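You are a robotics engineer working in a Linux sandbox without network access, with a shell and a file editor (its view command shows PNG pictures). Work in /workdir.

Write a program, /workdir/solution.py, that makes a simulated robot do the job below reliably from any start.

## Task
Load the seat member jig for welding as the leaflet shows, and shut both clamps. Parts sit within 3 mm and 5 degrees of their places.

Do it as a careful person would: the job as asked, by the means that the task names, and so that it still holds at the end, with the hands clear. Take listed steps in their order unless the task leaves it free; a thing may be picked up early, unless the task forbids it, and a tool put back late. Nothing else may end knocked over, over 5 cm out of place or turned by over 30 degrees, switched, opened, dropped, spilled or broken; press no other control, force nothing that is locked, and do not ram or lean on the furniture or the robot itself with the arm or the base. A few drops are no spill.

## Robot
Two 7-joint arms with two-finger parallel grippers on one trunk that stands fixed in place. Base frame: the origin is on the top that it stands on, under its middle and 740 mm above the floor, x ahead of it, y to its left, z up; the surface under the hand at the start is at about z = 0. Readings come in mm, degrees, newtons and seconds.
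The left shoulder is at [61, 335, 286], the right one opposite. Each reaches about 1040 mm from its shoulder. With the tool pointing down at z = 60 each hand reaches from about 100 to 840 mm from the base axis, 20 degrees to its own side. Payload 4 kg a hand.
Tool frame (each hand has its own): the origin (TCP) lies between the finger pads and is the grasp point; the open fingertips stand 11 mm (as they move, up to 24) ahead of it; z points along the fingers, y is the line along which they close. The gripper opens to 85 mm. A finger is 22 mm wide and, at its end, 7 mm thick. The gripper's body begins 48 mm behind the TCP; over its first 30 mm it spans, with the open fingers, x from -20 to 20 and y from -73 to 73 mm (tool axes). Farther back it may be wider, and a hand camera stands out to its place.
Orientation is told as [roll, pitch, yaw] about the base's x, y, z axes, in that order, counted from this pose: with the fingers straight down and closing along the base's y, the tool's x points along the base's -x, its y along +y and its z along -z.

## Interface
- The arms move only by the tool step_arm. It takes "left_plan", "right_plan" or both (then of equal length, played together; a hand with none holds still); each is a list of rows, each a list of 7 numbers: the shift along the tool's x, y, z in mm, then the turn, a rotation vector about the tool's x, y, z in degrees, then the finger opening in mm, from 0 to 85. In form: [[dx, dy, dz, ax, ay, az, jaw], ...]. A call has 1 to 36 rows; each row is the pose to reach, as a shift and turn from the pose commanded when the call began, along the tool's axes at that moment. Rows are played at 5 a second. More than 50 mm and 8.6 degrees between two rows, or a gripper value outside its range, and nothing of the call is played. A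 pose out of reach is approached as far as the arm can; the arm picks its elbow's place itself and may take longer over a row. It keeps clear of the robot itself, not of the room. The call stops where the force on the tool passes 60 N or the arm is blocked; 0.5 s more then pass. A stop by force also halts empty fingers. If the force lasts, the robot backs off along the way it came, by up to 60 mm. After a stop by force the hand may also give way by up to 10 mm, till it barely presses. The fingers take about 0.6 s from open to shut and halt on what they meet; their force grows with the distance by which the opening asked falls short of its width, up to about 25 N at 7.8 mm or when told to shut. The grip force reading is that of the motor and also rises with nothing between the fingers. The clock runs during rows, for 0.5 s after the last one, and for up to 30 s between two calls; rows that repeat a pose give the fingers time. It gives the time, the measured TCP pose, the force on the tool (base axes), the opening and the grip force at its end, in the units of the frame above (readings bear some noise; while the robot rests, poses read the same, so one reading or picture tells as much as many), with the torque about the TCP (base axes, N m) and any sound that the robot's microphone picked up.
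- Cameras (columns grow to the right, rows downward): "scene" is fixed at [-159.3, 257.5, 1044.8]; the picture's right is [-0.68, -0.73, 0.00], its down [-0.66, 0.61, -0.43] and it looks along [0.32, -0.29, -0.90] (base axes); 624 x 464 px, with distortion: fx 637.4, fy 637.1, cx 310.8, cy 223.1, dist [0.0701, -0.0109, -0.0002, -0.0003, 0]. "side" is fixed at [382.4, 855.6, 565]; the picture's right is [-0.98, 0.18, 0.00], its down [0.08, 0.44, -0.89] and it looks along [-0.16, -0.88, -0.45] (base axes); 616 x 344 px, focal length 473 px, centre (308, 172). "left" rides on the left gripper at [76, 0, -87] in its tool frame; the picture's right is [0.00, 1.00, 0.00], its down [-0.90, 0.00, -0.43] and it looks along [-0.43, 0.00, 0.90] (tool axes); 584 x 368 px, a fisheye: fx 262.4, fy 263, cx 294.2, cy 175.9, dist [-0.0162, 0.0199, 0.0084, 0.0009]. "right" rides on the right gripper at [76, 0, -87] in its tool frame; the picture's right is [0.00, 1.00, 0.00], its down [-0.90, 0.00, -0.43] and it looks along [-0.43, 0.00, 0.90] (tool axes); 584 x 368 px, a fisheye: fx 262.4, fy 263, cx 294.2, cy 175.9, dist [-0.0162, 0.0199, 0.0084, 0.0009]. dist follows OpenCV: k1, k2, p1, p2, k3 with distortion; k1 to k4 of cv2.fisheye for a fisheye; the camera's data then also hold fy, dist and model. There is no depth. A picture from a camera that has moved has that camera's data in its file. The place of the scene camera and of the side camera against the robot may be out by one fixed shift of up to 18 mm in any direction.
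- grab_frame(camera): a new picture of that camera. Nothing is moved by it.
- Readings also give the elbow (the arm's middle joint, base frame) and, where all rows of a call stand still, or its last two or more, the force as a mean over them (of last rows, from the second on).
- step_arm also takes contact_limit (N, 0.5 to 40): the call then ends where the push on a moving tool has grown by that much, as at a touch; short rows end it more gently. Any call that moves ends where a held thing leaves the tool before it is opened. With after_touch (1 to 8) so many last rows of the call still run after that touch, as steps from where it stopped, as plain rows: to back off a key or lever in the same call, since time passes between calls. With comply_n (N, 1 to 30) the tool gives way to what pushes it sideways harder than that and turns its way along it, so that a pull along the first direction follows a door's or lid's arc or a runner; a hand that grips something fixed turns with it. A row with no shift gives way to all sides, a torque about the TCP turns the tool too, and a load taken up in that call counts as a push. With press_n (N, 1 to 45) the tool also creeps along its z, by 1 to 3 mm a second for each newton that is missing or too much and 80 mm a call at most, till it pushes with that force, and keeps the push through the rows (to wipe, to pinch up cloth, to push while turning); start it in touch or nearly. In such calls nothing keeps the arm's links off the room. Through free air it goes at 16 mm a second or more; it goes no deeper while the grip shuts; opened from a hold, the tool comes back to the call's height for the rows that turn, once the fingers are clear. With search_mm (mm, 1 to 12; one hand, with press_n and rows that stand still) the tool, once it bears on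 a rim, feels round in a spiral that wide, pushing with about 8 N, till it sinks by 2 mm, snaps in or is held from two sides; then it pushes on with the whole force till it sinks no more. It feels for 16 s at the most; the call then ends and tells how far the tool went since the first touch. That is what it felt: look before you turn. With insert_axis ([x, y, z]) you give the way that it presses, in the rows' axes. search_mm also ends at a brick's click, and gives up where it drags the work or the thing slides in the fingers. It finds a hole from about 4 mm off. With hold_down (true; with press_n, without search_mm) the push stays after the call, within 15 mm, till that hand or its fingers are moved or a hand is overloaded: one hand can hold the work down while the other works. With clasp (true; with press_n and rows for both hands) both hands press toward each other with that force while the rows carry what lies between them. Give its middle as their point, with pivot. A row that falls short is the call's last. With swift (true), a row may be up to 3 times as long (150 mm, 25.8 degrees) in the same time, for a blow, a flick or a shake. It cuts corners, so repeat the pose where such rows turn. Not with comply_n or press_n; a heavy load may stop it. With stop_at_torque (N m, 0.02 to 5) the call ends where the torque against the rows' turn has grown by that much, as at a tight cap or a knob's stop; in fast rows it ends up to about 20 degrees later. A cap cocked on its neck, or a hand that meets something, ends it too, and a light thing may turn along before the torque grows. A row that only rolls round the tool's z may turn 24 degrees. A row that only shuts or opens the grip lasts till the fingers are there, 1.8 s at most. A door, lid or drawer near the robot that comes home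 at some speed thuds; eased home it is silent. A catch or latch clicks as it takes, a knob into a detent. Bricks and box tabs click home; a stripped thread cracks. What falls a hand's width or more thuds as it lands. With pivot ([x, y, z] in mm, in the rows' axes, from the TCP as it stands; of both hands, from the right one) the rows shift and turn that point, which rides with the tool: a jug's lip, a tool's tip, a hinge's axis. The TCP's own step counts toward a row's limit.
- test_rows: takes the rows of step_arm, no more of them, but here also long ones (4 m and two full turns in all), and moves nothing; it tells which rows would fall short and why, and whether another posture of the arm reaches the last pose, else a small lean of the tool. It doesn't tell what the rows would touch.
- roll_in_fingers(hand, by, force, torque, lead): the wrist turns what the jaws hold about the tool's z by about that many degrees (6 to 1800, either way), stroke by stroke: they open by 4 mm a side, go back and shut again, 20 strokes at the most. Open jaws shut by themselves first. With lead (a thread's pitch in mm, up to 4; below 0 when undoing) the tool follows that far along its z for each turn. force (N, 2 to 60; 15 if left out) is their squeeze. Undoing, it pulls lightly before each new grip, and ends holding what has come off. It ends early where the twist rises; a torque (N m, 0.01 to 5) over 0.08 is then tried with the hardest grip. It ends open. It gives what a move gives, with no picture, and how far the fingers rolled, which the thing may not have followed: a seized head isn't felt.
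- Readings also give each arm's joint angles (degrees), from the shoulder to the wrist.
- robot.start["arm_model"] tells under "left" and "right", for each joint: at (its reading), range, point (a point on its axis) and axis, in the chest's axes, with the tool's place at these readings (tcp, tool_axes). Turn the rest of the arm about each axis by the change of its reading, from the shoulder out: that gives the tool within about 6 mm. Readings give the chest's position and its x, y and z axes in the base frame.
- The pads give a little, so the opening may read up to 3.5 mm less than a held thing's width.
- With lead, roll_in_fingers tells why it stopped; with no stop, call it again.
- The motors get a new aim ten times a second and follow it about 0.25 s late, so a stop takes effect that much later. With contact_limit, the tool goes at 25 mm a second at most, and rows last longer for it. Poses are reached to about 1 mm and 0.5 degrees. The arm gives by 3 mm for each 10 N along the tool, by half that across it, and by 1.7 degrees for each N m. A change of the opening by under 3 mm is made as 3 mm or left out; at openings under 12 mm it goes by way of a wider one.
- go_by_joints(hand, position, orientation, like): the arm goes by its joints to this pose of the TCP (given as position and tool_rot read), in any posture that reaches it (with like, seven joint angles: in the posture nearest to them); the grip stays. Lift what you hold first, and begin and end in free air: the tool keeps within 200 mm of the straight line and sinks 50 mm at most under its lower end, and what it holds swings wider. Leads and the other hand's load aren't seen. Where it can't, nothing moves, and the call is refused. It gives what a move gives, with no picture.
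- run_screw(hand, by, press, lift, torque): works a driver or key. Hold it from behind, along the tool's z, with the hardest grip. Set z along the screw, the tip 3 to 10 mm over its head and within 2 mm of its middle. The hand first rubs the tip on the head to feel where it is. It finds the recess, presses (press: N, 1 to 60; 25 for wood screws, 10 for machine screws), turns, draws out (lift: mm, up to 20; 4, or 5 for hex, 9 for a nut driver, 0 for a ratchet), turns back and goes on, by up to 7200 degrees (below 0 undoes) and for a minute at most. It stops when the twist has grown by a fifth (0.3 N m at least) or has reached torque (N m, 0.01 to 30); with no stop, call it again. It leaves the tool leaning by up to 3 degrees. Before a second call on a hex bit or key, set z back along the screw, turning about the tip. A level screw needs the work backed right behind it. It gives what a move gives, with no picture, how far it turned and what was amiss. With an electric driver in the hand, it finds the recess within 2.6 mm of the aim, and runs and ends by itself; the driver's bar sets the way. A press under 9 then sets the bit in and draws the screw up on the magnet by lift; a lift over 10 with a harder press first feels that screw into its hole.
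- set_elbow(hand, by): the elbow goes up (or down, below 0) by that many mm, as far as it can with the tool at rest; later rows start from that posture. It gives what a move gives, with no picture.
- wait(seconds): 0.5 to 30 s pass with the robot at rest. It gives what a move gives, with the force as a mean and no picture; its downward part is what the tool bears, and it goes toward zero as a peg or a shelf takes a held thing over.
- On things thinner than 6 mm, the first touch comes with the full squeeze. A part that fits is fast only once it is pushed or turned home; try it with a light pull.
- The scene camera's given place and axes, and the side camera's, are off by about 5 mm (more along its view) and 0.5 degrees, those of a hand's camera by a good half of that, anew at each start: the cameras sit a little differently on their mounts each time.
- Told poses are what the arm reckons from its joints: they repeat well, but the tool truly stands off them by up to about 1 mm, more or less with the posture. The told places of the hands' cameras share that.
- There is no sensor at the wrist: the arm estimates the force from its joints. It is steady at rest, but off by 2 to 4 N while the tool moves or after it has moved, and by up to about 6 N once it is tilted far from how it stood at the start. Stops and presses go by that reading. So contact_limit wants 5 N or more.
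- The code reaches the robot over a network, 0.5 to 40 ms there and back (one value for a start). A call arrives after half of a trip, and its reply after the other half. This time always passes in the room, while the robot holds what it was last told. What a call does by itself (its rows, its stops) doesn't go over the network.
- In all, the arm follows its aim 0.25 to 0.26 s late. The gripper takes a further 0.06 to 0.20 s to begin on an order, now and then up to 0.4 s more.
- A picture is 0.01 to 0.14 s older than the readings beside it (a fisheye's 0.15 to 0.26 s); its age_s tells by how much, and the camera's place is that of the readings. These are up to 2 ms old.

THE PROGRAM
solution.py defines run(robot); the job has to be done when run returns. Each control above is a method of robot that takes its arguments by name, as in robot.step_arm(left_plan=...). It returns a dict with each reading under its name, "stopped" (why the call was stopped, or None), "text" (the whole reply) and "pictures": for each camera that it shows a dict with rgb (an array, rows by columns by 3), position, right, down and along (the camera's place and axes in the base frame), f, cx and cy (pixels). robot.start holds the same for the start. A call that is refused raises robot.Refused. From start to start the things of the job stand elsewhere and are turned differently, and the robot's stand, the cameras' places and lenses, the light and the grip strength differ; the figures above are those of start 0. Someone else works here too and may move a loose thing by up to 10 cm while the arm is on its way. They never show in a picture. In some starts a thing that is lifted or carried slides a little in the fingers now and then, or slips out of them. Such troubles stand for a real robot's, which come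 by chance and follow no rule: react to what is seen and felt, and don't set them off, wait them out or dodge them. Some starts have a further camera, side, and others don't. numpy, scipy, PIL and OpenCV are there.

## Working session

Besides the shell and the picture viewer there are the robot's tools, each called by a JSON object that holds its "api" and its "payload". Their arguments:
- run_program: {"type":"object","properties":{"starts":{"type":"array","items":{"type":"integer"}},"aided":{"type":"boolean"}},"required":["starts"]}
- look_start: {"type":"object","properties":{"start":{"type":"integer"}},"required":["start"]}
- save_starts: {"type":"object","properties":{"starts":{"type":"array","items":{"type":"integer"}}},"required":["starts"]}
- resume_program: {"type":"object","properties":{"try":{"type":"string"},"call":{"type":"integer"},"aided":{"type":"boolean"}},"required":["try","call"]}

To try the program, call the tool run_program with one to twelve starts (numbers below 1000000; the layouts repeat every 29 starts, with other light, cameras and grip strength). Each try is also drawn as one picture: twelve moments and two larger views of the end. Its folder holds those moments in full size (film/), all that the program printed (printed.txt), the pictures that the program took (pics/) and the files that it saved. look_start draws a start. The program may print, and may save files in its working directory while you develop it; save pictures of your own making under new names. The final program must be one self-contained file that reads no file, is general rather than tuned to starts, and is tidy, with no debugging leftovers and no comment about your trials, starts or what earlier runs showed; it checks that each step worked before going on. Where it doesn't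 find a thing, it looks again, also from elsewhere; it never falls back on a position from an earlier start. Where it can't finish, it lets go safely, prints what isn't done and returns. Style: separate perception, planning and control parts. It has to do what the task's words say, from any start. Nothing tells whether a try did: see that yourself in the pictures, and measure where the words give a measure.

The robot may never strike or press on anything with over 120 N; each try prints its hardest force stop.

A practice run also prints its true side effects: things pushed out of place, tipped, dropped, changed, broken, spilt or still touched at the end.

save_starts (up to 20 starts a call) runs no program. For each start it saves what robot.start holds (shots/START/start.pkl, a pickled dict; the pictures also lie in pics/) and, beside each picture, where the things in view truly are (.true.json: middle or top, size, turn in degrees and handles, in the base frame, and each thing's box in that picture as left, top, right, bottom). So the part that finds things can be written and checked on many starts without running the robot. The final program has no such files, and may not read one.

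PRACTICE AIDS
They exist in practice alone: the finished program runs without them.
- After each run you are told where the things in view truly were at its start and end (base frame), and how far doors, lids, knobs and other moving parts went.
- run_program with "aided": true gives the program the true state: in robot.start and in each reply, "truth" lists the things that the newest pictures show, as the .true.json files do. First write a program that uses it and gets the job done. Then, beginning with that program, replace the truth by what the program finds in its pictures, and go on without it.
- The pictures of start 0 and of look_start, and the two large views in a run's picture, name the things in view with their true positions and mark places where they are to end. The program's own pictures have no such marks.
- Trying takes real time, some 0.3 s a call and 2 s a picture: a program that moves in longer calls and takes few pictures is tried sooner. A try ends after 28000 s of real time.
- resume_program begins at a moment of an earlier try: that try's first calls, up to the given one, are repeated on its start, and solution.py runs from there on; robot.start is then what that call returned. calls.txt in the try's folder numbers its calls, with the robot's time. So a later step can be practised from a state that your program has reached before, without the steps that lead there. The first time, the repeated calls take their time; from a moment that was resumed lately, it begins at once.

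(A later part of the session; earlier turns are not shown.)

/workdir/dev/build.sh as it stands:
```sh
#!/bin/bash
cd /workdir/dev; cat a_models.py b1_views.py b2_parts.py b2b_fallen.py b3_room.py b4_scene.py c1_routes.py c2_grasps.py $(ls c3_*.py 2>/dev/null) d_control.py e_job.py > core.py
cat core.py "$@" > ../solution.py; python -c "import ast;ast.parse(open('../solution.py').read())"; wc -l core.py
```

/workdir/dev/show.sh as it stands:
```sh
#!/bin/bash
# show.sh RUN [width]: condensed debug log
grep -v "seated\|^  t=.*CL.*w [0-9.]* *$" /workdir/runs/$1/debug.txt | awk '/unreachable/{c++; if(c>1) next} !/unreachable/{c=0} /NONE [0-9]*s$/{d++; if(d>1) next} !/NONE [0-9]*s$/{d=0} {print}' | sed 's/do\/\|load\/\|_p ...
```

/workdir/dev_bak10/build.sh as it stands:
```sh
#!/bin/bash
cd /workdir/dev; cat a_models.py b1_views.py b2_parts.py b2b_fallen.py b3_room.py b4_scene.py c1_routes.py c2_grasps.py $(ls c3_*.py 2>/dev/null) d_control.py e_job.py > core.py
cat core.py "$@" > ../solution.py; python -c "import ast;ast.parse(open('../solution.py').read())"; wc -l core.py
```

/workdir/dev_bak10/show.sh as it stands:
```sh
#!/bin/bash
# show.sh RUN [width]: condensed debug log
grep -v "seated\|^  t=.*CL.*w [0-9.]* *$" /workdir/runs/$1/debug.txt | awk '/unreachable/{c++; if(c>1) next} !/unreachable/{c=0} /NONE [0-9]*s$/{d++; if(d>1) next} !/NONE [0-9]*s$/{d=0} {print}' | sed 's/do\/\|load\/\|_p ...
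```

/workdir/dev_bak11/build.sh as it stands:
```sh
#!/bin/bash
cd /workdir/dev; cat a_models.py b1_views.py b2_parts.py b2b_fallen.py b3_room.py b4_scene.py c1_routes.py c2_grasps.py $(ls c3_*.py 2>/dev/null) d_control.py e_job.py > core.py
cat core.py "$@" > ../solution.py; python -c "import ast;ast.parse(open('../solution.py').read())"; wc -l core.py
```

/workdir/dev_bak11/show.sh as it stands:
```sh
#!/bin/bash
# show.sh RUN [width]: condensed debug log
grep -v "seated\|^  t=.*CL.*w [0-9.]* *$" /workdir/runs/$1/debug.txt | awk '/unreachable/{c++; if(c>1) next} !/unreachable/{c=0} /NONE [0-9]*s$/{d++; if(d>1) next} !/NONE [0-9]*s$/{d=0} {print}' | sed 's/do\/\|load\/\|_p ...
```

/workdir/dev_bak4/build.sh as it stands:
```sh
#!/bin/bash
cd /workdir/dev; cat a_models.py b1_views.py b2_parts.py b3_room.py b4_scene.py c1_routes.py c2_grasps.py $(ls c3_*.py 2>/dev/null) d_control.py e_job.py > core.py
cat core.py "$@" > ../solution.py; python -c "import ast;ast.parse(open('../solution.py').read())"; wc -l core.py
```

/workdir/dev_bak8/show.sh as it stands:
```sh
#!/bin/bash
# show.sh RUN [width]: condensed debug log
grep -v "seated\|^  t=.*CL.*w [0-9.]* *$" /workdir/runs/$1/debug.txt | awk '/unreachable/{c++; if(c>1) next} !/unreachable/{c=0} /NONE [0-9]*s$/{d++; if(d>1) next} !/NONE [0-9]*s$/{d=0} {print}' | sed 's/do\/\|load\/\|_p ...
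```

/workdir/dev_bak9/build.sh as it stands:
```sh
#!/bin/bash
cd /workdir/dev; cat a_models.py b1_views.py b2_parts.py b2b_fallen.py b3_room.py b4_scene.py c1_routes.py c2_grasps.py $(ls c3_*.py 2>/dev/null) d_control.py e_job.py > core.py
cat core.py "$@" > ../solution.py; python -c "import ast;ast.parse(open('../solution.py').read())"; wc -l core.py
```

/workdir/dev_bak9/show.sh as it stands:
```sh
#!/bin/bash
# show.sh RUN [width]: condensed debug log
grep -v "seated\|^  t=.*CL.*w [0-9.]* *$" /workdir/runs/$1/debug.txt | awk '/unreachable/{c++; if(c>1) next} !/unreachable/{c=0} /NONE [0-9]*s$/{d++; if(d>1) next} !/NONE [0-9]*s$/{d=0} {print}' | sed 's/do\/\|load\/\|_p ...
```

{"api": "run_program", "payload": {"starts": [299,300,301,302,303,304,305,306,307,308,309,310]}}

```text
start 299: the program ran to its end; ended at 371 s after 247 calls; force stops 0; side effects: none; picture: runs/030_start299/film.png
truly, at the start (base frame, mm): pressed channel middle [604.0, 348.0, 8.0], turned -146.0 degrees; dark angle bracket middle [322.0, 150.0, 21.0], turned 104.0 degrees; gold bridge bracket middle [673.0, 568.0, 13.0], turned 167.0 degrees; large weld nut middle [467.0, 199.0, 5.0], turned 178.0 degrees; large weld nut middle [290.0, 28.0, 5.0], turned -27.0 degrees; leaflet middle [314.0, 560.0, 133.0], turned 41.0 degrees; red hold-down clamp middle [287.0, 265.0, 74.0], turned to 95.0 degrees (shut 0.0, open 95.0); copper crown middle [194.0, -110.0, 11.0], turned 45.0 degrees; red scrap tray middle [145.0, 11.0, 14.0], turned 45.0 degrees; yellow hold-down clamp middle [583.0, 561.0, 75.0], turned to 95.0 degrees (shut 0.0, open 95.0); burnt pin middle [100.0, -196.0, 35.0], turned 45.0 degrees
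truly, at the end (base frame, mm): pressed channel middle [434.0, 414.0, 44.0], turned 45.0 degrees; dark angle bracket middle [365.0, 344.0, 60.0], turned 45.0 degrees; gold bridge bracket middle [486.0, 465.0, 51.0], turned -135.0 degrees; large weld nut middle [437.0, 415.0, 43.0], turned -136.0 degrees; large weld nut middle [409.0, 388.0, 43.0], turned 44.0 degrees; yellow hold-down clamp middle [548.0, 526.0, 102.0], turned to -0.0 degrees (shut 0.0, open 95.0); leaflet middle [314.0, 560.0, 133.0], turned 41.0 degrees; red hold-down clamp middle [321.0, 300.0, 103.0], turned to -0.0 degrees (shut 0.0, open 95.0)
truly, parts that move: red hold-down clamp turns from 0 (shut) to 95 (open) degrees: 95 at the start, -0 to 95 on the way, -0 at the end; yellow hold-down clamp turns from 0 (shut) to 95 (open) degrees: 95 at the start, -0 to 95 on the way, -0 at the end
The jig is loaded and both clamps are shut.
cpu 31 longest 6

start 300: the program ran to its end; ended at 426 s after 259 calls; force stops 0; side effects: none; picture: runs/030_start300/film.png
truly, at the start (base frame, mm): pressed channel middle [121.0, 21.0, 8.0], turned -97.0 degrees; dark angle bracket middle [188.0, 368.0, 21.0], turned -83.0 degrees; gold bridge bracket middle [133.0, -239.0, 13.0], turned -87.0 degrees; large weld nut middle [377.0, 299.0, 5.0], turned 161.0 degrees; large weld nut middle [216.0, 301.0, 5.0], turned -130.0 degrees; leaflet middle [464.0, 640.0, 133.0], turned -90.0 degrees; leaflet middle [490.0, -48.0, 133.0], turned -89.0 degrees; red hold-down clamp middle [285.0, 210.0, 74.0], turned to 95.0 degrees (shut 0.0, open 95.0); red scrap tray middle [205.0, 490.0, 14.0], turned -90.0 degrees; yellow hold-down clamp middle [285.0, -209.0, 75.0], turned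 to 95.0 degrees (shut 0.0, open 95.0)
truly, at the end (base frame, mm): pressed channel middle [285.0, 0.0, 44.0], turned -90.0 degrees; dark angle bracket middle [284.0, 98.0, 60.0], turned -90.0 degrees; gold bridge bracket middle [285.0, -71.0, 51.0], turned 90.0 degrees; large weld nut middle [285.0, -2.0, 43.0], turned -180.0 degrees; large weld nut middle [285.0, 36.0, 43.0], turned -180.0 degrees; yellow hold-down clamp middle [285.0, -160.0, 102.0], turned to -0.0 degrees (shut 0.0, open 95.0); leaflet middle [490.0, -48.0, 133.0], turned -89.0 degrees; red hold-down clamp middle [285.0, 161.0, 103.0], turned to -0.0 degrees (shut 0.0, open 95.0)
truly, parts that move: red hold-down clamp turns from 0 (shut) to 95 (open) degrees: 95 at the start, -0 to 95 on the way, -0 at the end; yellow hold-down clamp turns from 0 (shut) to 95 (open) degrees: 95 at the start, 0 to 95 on the way, -0 at the end
The jig is loaded and both clamps are shut.
cpu 35 longest 7

start 301: the program ran to its end; ended at 424 s after 281 calls; force stops 0; side effects: none; picture: runs/030_start301/film.png
truly, at the start (base frame, mm): pressed channel middle [514.0, 161.0, 8.0], turned 48.0 degrees; dark angle bracket middle [671.0, 266.0, 21.0], turned -68.0 degrees; gold bridge bracket middle [679.0, 451.0, 13.0], turned 156.0 degrees; large weld nut middle [457.0, 279.0, 5.0], turned -159.0 degrees; large weld nut middle [513.0, 317.0, 5.0], turned 41.0 degrees; leaflet middle [270.0, 553.0, 133.0], turned 45.0 degrees; yellow hold-down clamp middle [583.0, 561.0, 75.0], turned to 95.0 degrees (shut 0.0, open 95.0); red hold-down clamp middle [287.0, 265.0, 74.0], turned to 95.0 degrees (shut 0.0, open 95.0); copper crown middle [194.0, -110.0, 11.0], turned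 45.0 degrees; red scrap tray middle [145.0, 11.0, 14.0], turned 45.0 degrees; burnt pin middle [100.0, -196.0, 35.0], turned 45.0 degrees
truly, at the end (base frame, mm): pressed channel middle [435.0, 414.0, 44.0], turned 45.0 degrees; dark angle bracket middle [365.0, 344.0, 60.0], turned 45.0 degrees; gold bridge bracket middle [485.0, 465.0, 51.0], turned -135.0 degrees; large weld nut middle [437.0, 415.0, 43.0], turned -135.0 degrees; large weld nut middle [410.0, 388.0, 43.0], turned 45.0 degrees; yellow hold-down clamp middle [548.0, 526.0, 102.0], turned to 0.0 degrees (shut 0.0, open 95.0); leaflet middle [270.0, 553.0, 133.0], turned 45.0 degrees; red hold-down clamp middle [321.0, 300.0, 103.0], turned to 0.3 degrees (shut 0.0, open 95.0)
truly, parts that move: yellow hold-down clamp turns from 0 (shut) to 95 (open) degrees: 95 at the start, -0 to 95 on the way, 0 at the end; red hold-down clamp turns from 0 (shut) to 95 (open) degrees: 95 at the start, 0.3 to 95 on the way, 0.3 at the end
the left hand was stopped on its way: stopped in row 14 (left hand): the held thing left the tool
The jig is loaded and both clamps are shut.
cpu 50 longest 14

start 302: the program ran to its end; ended at 643 s after 366 calls; force stops 0; side effects: none; picture: runs/030_start302/film.png
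truly, at the start (base frame, mm): pressed channel middle [160.0, -17.0, 8.0], turned -87.0 degrees; dark angle bracket middle [182.0, 272.0, 21.0], turned 102.0 degrees; gold bridge bracket middle [54.0, -145.0, 13.0], turned 96.0 degrees; large weld nut middle [63.0, 98.0, 5.0], turned 137.0 degrees; large weld nut middle [227.0, 358.0, 5.0], turned -155.0 degrees; leaflet middle [468.0, -84.0, 133.0], turned -92.0 degrees; leaflet middle [464.0, 640.0, 133.0], turned -90.0 degrees; red hold-down clamp middle [285.0, 210.0, 74.0], turned to 95.0 degrees (shut 0.0, open 95.0); yellow hold-down clamp middle [285.0, -209.0, 75.0], turned to 95.0 degrees (shut 0.0, open 95.0); red scrap tray middle [205.0, 490.0, 14.0], turned -90.0 degrees
truly, at the end (base frame, mm): pressed channel middle [285.0, 0.0, 44.0], turned -90.0 degrees; dark angle bracket middle [285.0, 98.0, 60.0], turned -90.0 degrees; gold bridge bracket middle [285.0, -73.0, 51.0], turned 90.0 degrees; large weld nut middle [285.0, -2.0, 43.0], turned 180.0 degrees; large weld nut middle [285.0, 36.0, 43.0], turned -180.0 degrees; yellow hold-down clamp middle [285.0, -160.0, 102.0], turned to 0.3 degrees (shut 0.0, open 95.0); leaflet middle [468.0, -84.0, 133.0], turned -92.0 degrees; red hold-down clamp middle [285.0, 161.0, 103.0], turned to 0.2 degrees (shut 0.0, open 95.0)
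truly, parts that move: red hold-down clamp turns from 0 (shut) to 95 (open) degrees: 95 at the start, 0.2 to 95 on the way, 0.2 at the end; yellow hold-down clamp turns from 0 (shut) to 95 (open) degrees: 95 at the start, 0.3 to 95 on the way, 0.3 at the end
the angle bracket is no longer where it was
the right hand was stopped on its way: stopped in row 6 (right hand): the held thing left the tool
the right hand was stopped on its way: stopped in row 28 (right hand): the held thing left the tool
The jig is loaded and both clamps are shut.
cpu 125 longest 18

start 303: the program ran to its end; ended at 382 s after 249 calls; force stops 0; side effects: none; picture: runs/030_start303/film.png
truly, at the start (base frame, mm): pressed channel middle [151.0, 33.0, 8.0], turned -84.0 degrees; dark angle bracket middle [168.0, 212.0, 21.0], turned -4.0 degrees; gold bridge bracket middle [50.0, -217.0, 13.0], turned 71.0 degrees; large weld nut middle [82.0, 199.0, 5.0], turned -6.0 degrees; large weld nut middle [392.0, 335.0, 5.0], turned -60.0 degrees; leaflet middle [497.0, -41.0, 133.0], turned -89.0 degrees; yellow hold-down clamp middle [285.0, -209.0, 75.0], turned to 95.0 degrees (shut 0.0, open 95.0); red hold-down clamp middle [285.0, 210.0, 74.0], turned to 95.0 degrees (shut 0.0, open 95.0); leaflet middle [464.0, 640.0, 133.0], turned -90.0 degrees; red scrap tray middle [205.0, 490.0, 14.0], turned -90.0 degrees
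truly, at the end (base frame, mm): pressed channel middle [285.0, -1.0, 44.0], turned -90.0 degrees; dark angle bracket middle [285.0, 98.0, 60.0], turned -90.0 degrees; gold bridge bracket middle [285.0, -73.0, 51.0], turned 90.0 degrees; large weld nut middle [285.0, 35.0, 43.0], turned 0.0 degrees; large weld nut middle [285.0, -2.0, 43.0], turned -90.0 degrees; yellow hold-down clamp middle [285.0, -160.0, 102.0], turned to 0.1 degrees (shut 0.0, open 95.0); leaflet middle [497.0, -41.0, 133.0], turned -89.0 degrees; red hold-down clamp middle [285.0, 161.0, 103.0], turned to -0.0 degrees (shut 0.0, open 95.0)
truly, parts that move: yellow hold-down clamp turns from 0 (shut) to 95 (open) degrees: 95 at the start, 0.1 to 95 on the way, 0.1 at the end; red hold-down clamp turns from 0 (shut) to 95 (open) degrees: 95 at the start, 0 to 95 on the way, -0 at the end
The jig is loaded and both clamps are shut.
cpu 32 longest 8

start 304: the program ran to its end; ended at 445 s after 275 calls; force stops 0; side effects: none; picture: runs/030_start304/film.png
truly, at the start (base frame, mm): pressed channel middle [121.0, -137.0, 8.0], turned -86.0 degrees; dark angle bracket middle [227.0, 182.0, 21.0], turned -44.0 degrees; gold bridge bracket middle [231.0, -390.0, 13.0], turned -124.0 degrees; large weld nut middle [88.0, 179.0, 5.0], turned 76.0 degrees; large weld nut middle [82.0, 122.0, 5.0], turned -90.0 degrees; red hold-down clamp middle [285.0, 110.0, 74.0], turned to 95.0 degrees (shut 0.0, open 95.0); leaflet middle [481.0, -77.0, 133.0], turned -93.0 degrees; yellow hold-down clamp middle [285.0, -309.0, 75.0], turned to 95.0 degrees (shut 0.0, open 95.0)
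truly, at the end (base frame, mm): pressed channel middle [285.0, -100.0, 44.0], turned -90.0 degrees; dark angle bracket middle [285.0, -2.0, 60.0], turned -90.0 degrees; gold bridge bracket middle [285.0, -172.0, 51.0], turned -90.0 degrees; large weld nut middle [285.0, -102.0, 43.0], turned 90.0 degrees; large weld nut middle [285.0, -65.0, 43.0], turned -90.0 degrees; yellow hold-down clamp middle [285.0, -260.0, 102.0], turned to 0.0 degrees (shut 0.0, open 95.0); leaflet middle [481.0, -77.0, 133.0], turned -93.0 degrees; red hold-down clamp middle [285.0, 61.0, 103.0], turned to -0.0 degrees (shut 0.0, open 95.0); burnt pin middle [91.0, 568.0, 35.0], turned -90.0 degrees; leaflet middle [464.0, 540.0, 133.0], turned -90.0 degrees; red scrap tray middle [205.0, 390.0, 14.0], turned -90.0 degrees
truly, parts that move: red hold-down clamp turns from 0 (shut) to 95 (open) degrees: 95 at the start, -0 to 95 on the way, -0 at the end; yellow hold-down clamp turns from 0 (shut) to 95 (open) degrees: 95 at the start, -0 to 95 on the way, 0 at the end
The jig is loaded and both clamps are shut.
cpu 32 longest 8

start 305: the program ran to its end; ended at 345 s after 239 calls; force stops 0; side effects: none; picture: runs/030_start305/film.png
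truly, at the start (base frame, mm): pressed channel middle [627.0, 303.0, 8.0], turned -46.0 degrees; dark angle bracket middle [467.0, 290.0, 21.0], turned -46.0 degrees; gold bridge bracket middle [697.0, 511.0, 13.0], turned -22.0 degrees; large weld nut middle [414.0, 153.0, 5.0], turned 175.0 degrees; large weld nut middle [556.0, 276.0, 5.0], turned 147.0 degrees; leaflet middle [302.0, 553.0, 133.0], turned 47.0 degrees; yellow hold-down clamp middle [583.0, 561.0, 75.0], turned to 95.0 degrees (shut 0.0, open 95.0); red hold-down clamp middle [287.0, 265.0, 74.0], turned to 95.0 degrees (shut 0.0, open 95.0); copper crown middle [194.0, -110.0, 11.0], turned 45.0 degrees; red scrap tray middle [145.0, 11.0, 14.0], turned 45.0 degrees
truly, at the end (base frame, mm): pressed channel middle [435.0, 413.0, 44.0], turned 45.0 degrees; dark angle bracket middle [366.0, 344.0, 60.0], turned 45.0 degrees; gold bridge bracket middle [486.0, 464.0, 51.0], turned 45.0 degrees; large weld nut middle [437.0, 415.0, 43.0], turned -135.0 degrees; large weld nut middle [410.0, 388.0, 43.0], turned 135.0 degrees; yellow hold-down clamp middle [548.0, 526.0, 102.0], turned to 0.0 degrees (shut 0.0, open 95.0); leaflet middle [302.0, 553.0, 133.0], turned 47.0 degrees; red hold-down clamp middle [321.0, 300.0, 103.0], turned to -0.0 degrees (shut 0.0, open 95.0)
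truly, parts that move: yellow hold-down clamp turns from 0 (shut) to 95 (open) degrees: 95 at the start, -0 to 95 on the way, 0 at the end; red hold-down clamp turns from 0 (shut) to 95 (open) degrees: 95 at the start, -0 to 95 on the way, -0 at the end
The jig is loaded and both clamps are shut.
cpu 28 longest 7

start 306: the program ran to its end; ended at 537 s after 328 calls; force stops 0; side effects: none; picture: runs/030_start306/film.png
truly, at the start (base frame, mm): pressed channel middle [138.0, 41.0, 8.0], turned -80.0 degrees; dark angle bracket middle [325.0, 274.0, 21.0], turned -24.0 degrees; gold bridge bracket middle [59.0, -185.0, 13.0], turned -34.0 degrees; large weld nut middle [149.0, 298.0, 5.0], turned -65.0 degrees; large weld nut middle [196.0, 249.0, 5.0], turned 38.0 degrees; leaflet middle [490.0, 99.0, 133.0], turned -89.0 degrees; leaflet middle [464.0, 640.0, 133.0], turned -90.0 degrees; red hold-down clamp middle [285.0, 210.0, 74.0], turned to 95.0 degrees (shut 0.0, open 95.0); yellow hold-down clamp middle [285.0, -209.0, 75.0], turned to 95.0 degrees (shut 0.0, open 95.0); red scrap tray middle [205.0, 490.0, 14.0], turned -90.0 degrees; copper crown middle [85.0, 540.0, 11.0], turned -90.0 degrees
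truly, at the end (base frame, mm): pressed channel middle [285.0, 0.0, 44.0], turned -90.0 degrees; dark angle bracket middle [285.0, 98.0, 60.0], turned -90.0 degrees; gold bridge bracket middle [285.0, -72.0, 51.0], turned -90.0 degrees; large weld nut middle [285.0, 36.0, 43.0], turned 89.0 degrees; large weld nut middle [285.0, -2.0, 43.0], turned 90.0 degrees; yellow hold-down clamp middle [285.0, -160.0, 102.0], turned to 0.1 degrees (shut 0.0, open 95.0); red hold-down clamp middle [285.0, 161.0, 103.0], turned to 0.3 degrees (shut 0.0, open 95.0); leaflet middle [490.0, 99.0, 133.0], turned -89.0 degrees
truly, parts that move: red hold-down clamp turns from 0 (shut) to 95 (open) degrees: 95 at the start, 0.3 to 95 on the way, 0.3 at the end; yellow hold-down clamp turns from 0 (shut) to 95 (open) degrees: 95 at the start, 0.1 to 95 on the way, 0.1 at the end
the fingers didn't get hold of the weld nut
the fingers didn't get hold of the angle bracket
The jig is loaded and both clamps are shut.
cpu 86 longest 19

start 307: the program ran to its end; ended at 472 s after 313 calls; force stops 0; side effects: none; picture: runs/030_start307/film.png
truly, at the start (base frame, mm): pressed channel middle [620.0, 317.0, 8.0], turned 28.0 degrees; dark angle bracket middle [444.0, 217.0, 21.0], turned -49.0 degrees; gold bridge bracket middle [697.0, 601.0, 13.0], turned -20.0 degrees; large weld nut middle [547.0, 148.0, 5.0], turned -26.0 degrees; large weld nut middle [300.0, 40.0, 5.0], turned 16.0 degrees; leaflet middle [331.0, 599.0, 133.0], turned 47.0 degrees; red hold-down clamp middle [287.0, 265.0, 74.0], turned to 95.0 degrees (shut 0.0, open 95.0); copper crown middle [194.0, -110.0, 11.0], turned 45.0 degrees; yellow hold-down clamp middle [583.0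, 561.0, 75.0], turned to 95.0 degrees (shut 0.0, open 95.0); red scrap tray middle [145.0, 11.0, 14.0], turned 45.0 degrees; burnt pin middle [100.0, -196.0, 35.0], turned 45.0 degrees
truly, at the end (base frame, mm): pressed channel middle [435.0, 413.0, 44.0], turned 45.0 degrees; dark angle bracket middle [365.0, 344.0, 60.0], turned 45.0 degrees; gold bridge bracket middle [486.0, 464.0, 51.0], turned 45.0 degrees; large weld nut middle [437.0, 415.0, 43.0], turned 45.0 degrees; large weld nut middle [409.0, 388.0, 43.0], turned 135.0 degrees; yellow hold-down clamp middle [548.0, 526.0, 102.0], turned to -0.0 degrees (shut 0.0, open 95.0); leaflet middle [331.0, 599.0, 133.0], turned 47.0 degrees; red hold-down clamp middle [321.0, 300.0, 103.0], turned to -0.0 degrees (shut 0.0, open 95.0)
truly, parts that move: red hold-down clamp turns from 0 (shut) to 95 (open) degrees: 95 at the start, -0 to 95 on the way, -0 at the end; yellow hold-down clamp turns from 0 (shut) to 95 (open) degrees: 95 at the start, -0 to 95 on the way, -0 at the end
lifting the weld nut was stopped
lifting the bridge bracket was stopped
The jig is loaded and both clamps are shut.
cpu 64 longest 13

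start 308: the program ran to its end; ended at 366 s after 246 calls; force stops 0; side effects: none; picture: runs/030_start308/film.png
truly, at the start (base frame, mm): pressed channel middle [516.0, 299.0, 8.0], turned 43.0 degrees; dark angle bracket middle [399.0, 21.0, 21.0], turned -19.0 degrees; gold bridge bracket middle [767.0, 419.0, 13.0], turned 53.0 degrees; large weld nut middle [244.0, 100.0, 5.0], turned 136.0 degrees; large weld nut middle [273.0, 155.0, 5.0], turned 144.0 degrees; leaflet middle [347.0, 611.0, 133.0], turned 49.0 degrees; yellow hold-down clamp middle [583.0, 561.0, 75.0], turned to 95.0 degrees (shut 0.0, open 95.0); red hold-down clamp middle [287.0, 265.0, 74.0], turned to 95.0 degrees (shut 0.0, open 95.0); red scrap tray middle [145.0, 11.0, 14.0], turned 45.0 degrees; copper crown middle [194.0, -110.0, 11.0], turned 45.0 degrees; burnt pin middle [100.0, -196.0, 35.0], turned 45.0 degrees
truly, at the end (base frame, mm): pressed channel middle [435.0, 414.0, 44.0], turned 45.0 degrees; dark angle bracket middle [366.0, 344.0, 60.0], turned 45.0 degrees; gold bridge bracket middle [486.0, 464.0, 51.0], turned 45.0 degrees; large weld nut middle [409.0, 388.0, 43.0], turned -135.0 degrees; large weld nut middle [437.0, 414.0, 43.0], turned 135.0 degrees; yellow hold-down clamp middle [548.0, 526.0, 102.0], turned to 0.1 degrees (shut 0.0, open 95.0); leaflet middle [347.0, 611.0, 133.0], turned 49.0 degrees; red hold-down clamp middle [321.0, 300.0, 103.0], turned to 0.0 degrees (shut 0.0, open 95.0)
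truly, parts that move: yellow hold-down clamp turns from 0 (shut) to 95 (open) degrees: 95 at the start, 0.1 to 95 on the way, 0.1 at the end; red hold-down clamp turns from 0 (shut) to 95 (open) degrees: 95 at the start, -0 to 95 on the way, 0 at the end
The jig is loaded and both clamps are shut.
cpu 30 longest 7

start 309: the program ran to its end; ended at 659 s after 402 calls; force stops 0; side effects: none; picture: runs/030_start309/film.png
truly, at the start (base frame, mm): pressed channel middle [120.0, -47.0, 8.0], turned -95.0 degrees; dark angle bracket middle [332.0, 280.0, 21.0], turned 35.0 degrees; gold bridge bracket middle [191.0, -300.0, 13.0], turned 152.0 degrees; large weld nut middle [39.0, 205.0, 5.0], turned 21.0 degrees; large weld nut middle [45.0, 162.0, 5.0], turned 51.0 degrees; leaflet middle [481.0, -66.0, 133.0], turned -85.0 degrees; yellow hold-down clamp middle [285.0, -209.0, 75.0], turned to 95.0 degrees (shut 0.0, open 95.0); red hold-down clamp middle [285.0, 210.0, 74.0], turned to 95.0 degrees (shut 0.0, open 95.0); leaflet middle [464.0, 640.0, 133.0], turned -90.0 degrees
truly, at the end (base frame, mm): pressed channel middle [285.0, 0.0, 44.0], turned -90.0 degrees; dark angle bracket middle [285.0, 98.0, 60.0], turned -90.0 degrees; gold bridge bracket middle [285.0, -72.0, 51.0], turned 90.0 degrees; large weld nut middle [285.0, 35.0, 43.0], turned -1.0 degrees; large weld nut middle [285.0, -2.0, 43.0], turned -90.0 degrees; yellow hold-down clamp middle [285.0, -160.0, 102.0], turned to 0.2 degrees (shut 0.0, open 95.0); leaflet middle [481.0, -66.0, 133.0], turned -85.0 degrees; red hold-down clamp middle [285.0, 161.0, 103.0], turned to 0.1 degrees (shut 0.0, open 95.0)
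truly, parts that move: yellow hold-down clamp turns from 0 (shut) to 95 (open) degrees: 95 at the start, 0.2 to 95 on the way, 0.2 at the end; red hold-down clamp turns from 0 (shut) to 95 (open) degrees: 95 at the start, 0.1 to 95 on the way, 0.1 at the end
lifting the weld nut was stopped
the weld nut has shifted too far in the fingers
The jig is loaded and both clamps are shut.
cpu 79 longest 12

start 310: the program ran to its end; ended at 405 s after 268 calls; force stops 0; side effects: none; picture: runs/030_start310/film.png
truly, at the start (base frame, mm): pressed channel middle [543.0, 273.0, 8.0], turned 14.0 degrees; dark angle bracket middle [417.0, 111.0, 21.0], turned -49.0 degrees; gold bridge bracket middle [645.0, 508.0, 13.0], turned -88.0 degrees; large weld nut middle [184.0, 212.0, 5.0], turned -66.0 degrees; large weld nut middle [280.0, 96.0, 5.0], turned -44.0 degrees; leaflet middle [369.0, 642.0, 133.0], turned 43.0 degrees; yellow hold-down clamp middle [583.0, 561.0, 75.0], turned to 95.0 degrees (shut 0.0, open 95.0); red hold-down clamp middle [287.0, 265.0, 74.0], turned to 95.0 degrees (shut 0.0, open 95.0); copper crown middle [194.0, -110.0, 11.0], turned 45.0 degrees; red scrap tray middle [145.0, 11.0, 14.0], turned 45.0 degrees; burnt pin middle [100.0, -196.0, 35.0], turned 45.0 degrees
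truly, at the end (base frame, mm): pressed channel middle [435.0, 414.0, 44.0], turned 45.0 degrees; dark angle bracket middle [366.0, 345.0, 60.0], turned 45.0 degrees; gold bridge bracket middle [486.0, 464.0, 51.0], turned -135.0 degrees; large weld nut middle [410.0, 388.0, 43.0], turned -46.0 degrees; large weld nut middle [436.0, 415.0, 43.0], turned -45.0 degrees; yellow hold-down clamp middle [548.0, 526.0, 102.0], turned to 0.0 degrees (shut 0.0, open 95.0); leaflet middle [369.0, 642.0, 133.0], turned 43.0 degrees; red hold-down clamp middle [321.0, 300.0, 103.0], turned to -0.0 degrees (shut 0.0, open 95.0)
truly, parts that move: yellow hold-down clamp turns from 0 (shut) to 95 (open) degrees: 95 at the start, -0 to 95 on the way, 0 at the end; red hold-down clamp turns from 0 (shut) to 95 (open) degrees: 95 at the start, -0 to 95 on the way, -0 at the end
the channel is no longer where it was
The jig is loaded and both clamps are shut.
cpu 55 longest 16
```

```bash
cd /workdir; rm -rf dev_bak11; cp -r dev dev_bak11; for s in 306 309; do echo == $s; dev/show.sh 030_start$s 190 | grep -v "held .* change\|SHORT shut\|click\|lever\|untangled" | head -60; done
```

```text
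== 306
 #14 loose: [('chann', 0, [-41.0, -147.0, 8.0], 0.72), ('bridg', 0, [186.0, -227.0, 12.0], 0.78), ('angle', 0, [-275.0, 39.0, 21.0], 0.78), ('weld ', 0, [-249.0, -89.0, 5.0], 0.76), ('weld '
 approach channel entry 45 goal tilt 0 1 right axis 1 skew 0 gap 80.0 [ -0. -6. -80.] [ -0. -6. -90.] 2s
 #15 confirm channel [ 0.1 0.3 0. -0. -0. -0.1] 0.82
 #16 gripped channel [-0. 0.2 0.2 0. 0. -0.1] support 0.81
 approach weld nut entry 19 goal tilt 0 4 right axis 1 skew 0 gap 41.0 [ -0. 0. -145.] [ 0. -0. 180.] 0s
 #20 confirm weld nut [-0.6 -0.3 -0. -0. 0. 2.9] 0.86
 #21 gripped weld nut NONE support 0.24
the fingers didn't get hold of the weld nut
 #[22, 23] finds [('weld ', 0, [-315.0, -40.0, 5.0], 0.82)] true set()
 #[24, 25, 26] confirm_find ('weld ', 0, [-315.0, -40.0, 5.0], 0.84)
 approach weld nut entry 19 goal tilt 0 4 right axis 1 skew 0 gap 41.0 [ 0. -18. -160.] [ -0. -18. -0.] 1s
 #27 confirm weld nut [-1.1 0.3 -0. 0. 0. 3.7] 0.85
 #28 gripped weld nut [ 0. -0.1 0. -0. -0. -0.1] support 0.85
 approach weld nut entry 19 goal tilt 0 4 right axis 0 skew 0 gap 41.0 [ 0. 0. -48.] [-0. 0. -0.] 0s
 #32 confirm weld nut [ 0.1 -0.3 -0. 0. 0. 0.1] 0.83
 #33 gripped weld nut [-0. 0.3 0. -0. 0. -0. ] support 0.7
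 approach angle entry 24 goal tilt 0 1 NONE 2s
 approach angle entry 0 goal tilt 0 12 right axis 0 skew -36 gap 25.771366066002035 [ 0. 0. 31.] [-0. 0. 30.] 4s
 #37 confirm angle [ 0.1 0.4 -0. -0. -0. -0.2] 0.84
 #38 gripped angle NONE support 0.29
the fingers didn't get hold of the angle bracket
 #[39, 40] finds [('angle', 0, [-286.0, 56.0, 21.0], 0.71), ('angle', 0, [-457.0, 112.0, 21.0], 0.67)] true set()
 #[41, 42, 43] confirm_find ('angle', 0, [-286.0, 56.0, 21.0], 0.82)
 approach angle entry 24 goal tilt 0 1 right axis 0 skew 0 gap 24.7 [ 0. 18. -149.] [ 0. 18. 180.] 2s
 #44 confirm angle [-0. -0.1 -0. -0. 0. 0. ] 0.88
 #45 gripped angle [-0.3 -0.5 0. -0. 0. 0.2] support 0.85
 approach bridge entry 20 goal tilt 0 2 left axis 0 skew 0 gap 70.0 [ 0. 0. -124.] [ 0. -0. 180.] 1s
 #49 confirm bridge [-1.3 0.1 0. 0. 0. -0.1] 0.81
 #50 gripped bridge [ 0.1 -0.1 0.2 0. -0. -0.2] support 0.78
The jig is loaded and both clamps are shut.
cpu 86 longest 19
== 309
 #14 loose: [('chann', 0, [47.0, -166.0, 8.0], 0.73), ('bridg', 0, [301.0, -94.0, 12.0], 0.71), ('angle', 0, [-280.0, 46.0, 21.0], 0.59), ('weld ', 0, [-162.0, -241.0, 4.0], 0.65), ('weld ',
 approach channel entry 45 goal tilt 0 1 left axis 1 skew 0 gap 80.0 [ 0. -12. 85.] [ 0. -12. 90.] 2s
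 #15 confirm channel [ 0.1 0.3 0. -0. 0. -0.2] 0.88
 #16 gripped channel [ 0.5 -0.2 0. 0. 0. -0.1] support 0.83
 approach weld nut entry 19 goal tilt 0 4 right axis 1 skew 0 gap 41.0 [ -0. -0. -131.] [ -0. -0. 180.] 1s
 #20 confirm weld nut [ 0.2 -0.9 -0. -0. 0. 1.7] 0.69
 #21 gripped weld nut [-0.1 -0.1 0. -0. 0. 0. ] support 0.57
 t=174 take/right [] [ 46.2 161.5 78.7] [ 0.1 0. -130.1] F [-1.5 -0.1 0.2] w 0.0 stopped in row 6 (right hand): the held thing left the tool
lifting the weld nut was stopped
 #[22, 23] finds [('weld ', 90, [-145.0, -239.0, 9.0], 0.63)] true set()
 #[24, 25, 26] confirm_find ('weld ', 90, [-145.0, -239.0, 9.0], 0.72)
 approach weld nut entry 19 goal tilt 0 4 right axis 1 skew 0 gap 41.0 [ 0. 0. 23.] [ 0. 0. -0.] 1s
 #27 confirm weld nut [ 0. 0.5 -0. 0. -0. -1.1] 0.85
 #28 gripped weld nut [-0.2 0. 0. -0. -0. -0. ] support 0.86
 approach weld nut entry 19 goal tilt 0 4 NONE 0s
 approach weld nut entry 0 goal tilt 90 4 right axis 2 skew 0 gap 31.0 [ 0. -0. -112.] [ 0. 0. 120.] 2s
 #32 confirm weld nut [-0.3 0. -0.6 0. 2.6 0. ] 0.63
 #33 gripped weld nut [-0.2 -0. -0. 0. 0. -0. ] support 0.46
 #[35, 36] finds [('weld ', 90, [-140.0, -220.0, 9.0], 0.63)] true set()
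 #[37, 38, 39] confirm_find ('weld ', 90, [-140.0, -220.0, 9.0], 0.65)
 approach weld nut entry 19 goal tilt 0 4 right axis 1 skew 0 gap 41.0 [ 0. 42. 29.] [ 0. -48. -0.] 1s
 #40 confirm weld nut [-0. -0.3 -0.6 -0.4 -0. -0. ] 0.63
 #41 gripped weld nut [ 0. -0. -0.1 0. 0. 0. ] support 0.61
the weld nut has shifted too far in the fingers
 #[44, 45] finds [('weld ', 0, [-79.0, -147.0, 4.0], 0.73), ('weld ', 90, [46.0, -251.0, 10.0], 0.71)] true set()
 #[46, 47, 48] confirm_find ('weld ', 0, [-79.0, -147.0, 5.0], 0.76)
 approach weld nut entry 19 goal tilt 0 4 right axis 0 skew 0 gap 41.0 [ 0. -0. 1.] [ 0. 0. -0.] 1s
 #49 confirm weld nut [-0.3 -0. -0. 0. -0. -0.2] 0.78
 #50 gripped weld nut [-0.1 -0.3 -0. 0. 0. -0. ] support 0.8
 approach angle entry 24 goal tilt 0 1 right axis 0 skew 0 gap 24.7 [ 0. 0. -56.] [ -0. -0. 180.] 1s
 #54 confirm angle [ 1. 0.6 0. -0. -0. 0.8] 0.77
 #55 gripped angle [ 0.4 -0.2 -0. 0. -0. 0. ] support 0.78
 approach bridge entry 20 goal tilt 0 2 left axis 0 skew 0 gap 70.0 [ 0. -0. -118.] [ -0. -0. 180.] 2s
 #59 confirm bridge [ 0.2 -0.2 0. 0. -0. 0.1] 0.83
 #60 gripped bridge [ 0.5 0.1 0.1 0. -0. 0.4] support 0.8
The jig is loaded and both clamps are shut.
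cpu 79 longest 12
```

```bash
cd /workdir; dev/build.sh; grep -n "open(\|pickle\|truth" solution.py; cp solution.py final_v1.py; md5sum solution.py
```

```text
2531 core.py
793c1167072c4381012a58ba00ca0988  solution.py
```

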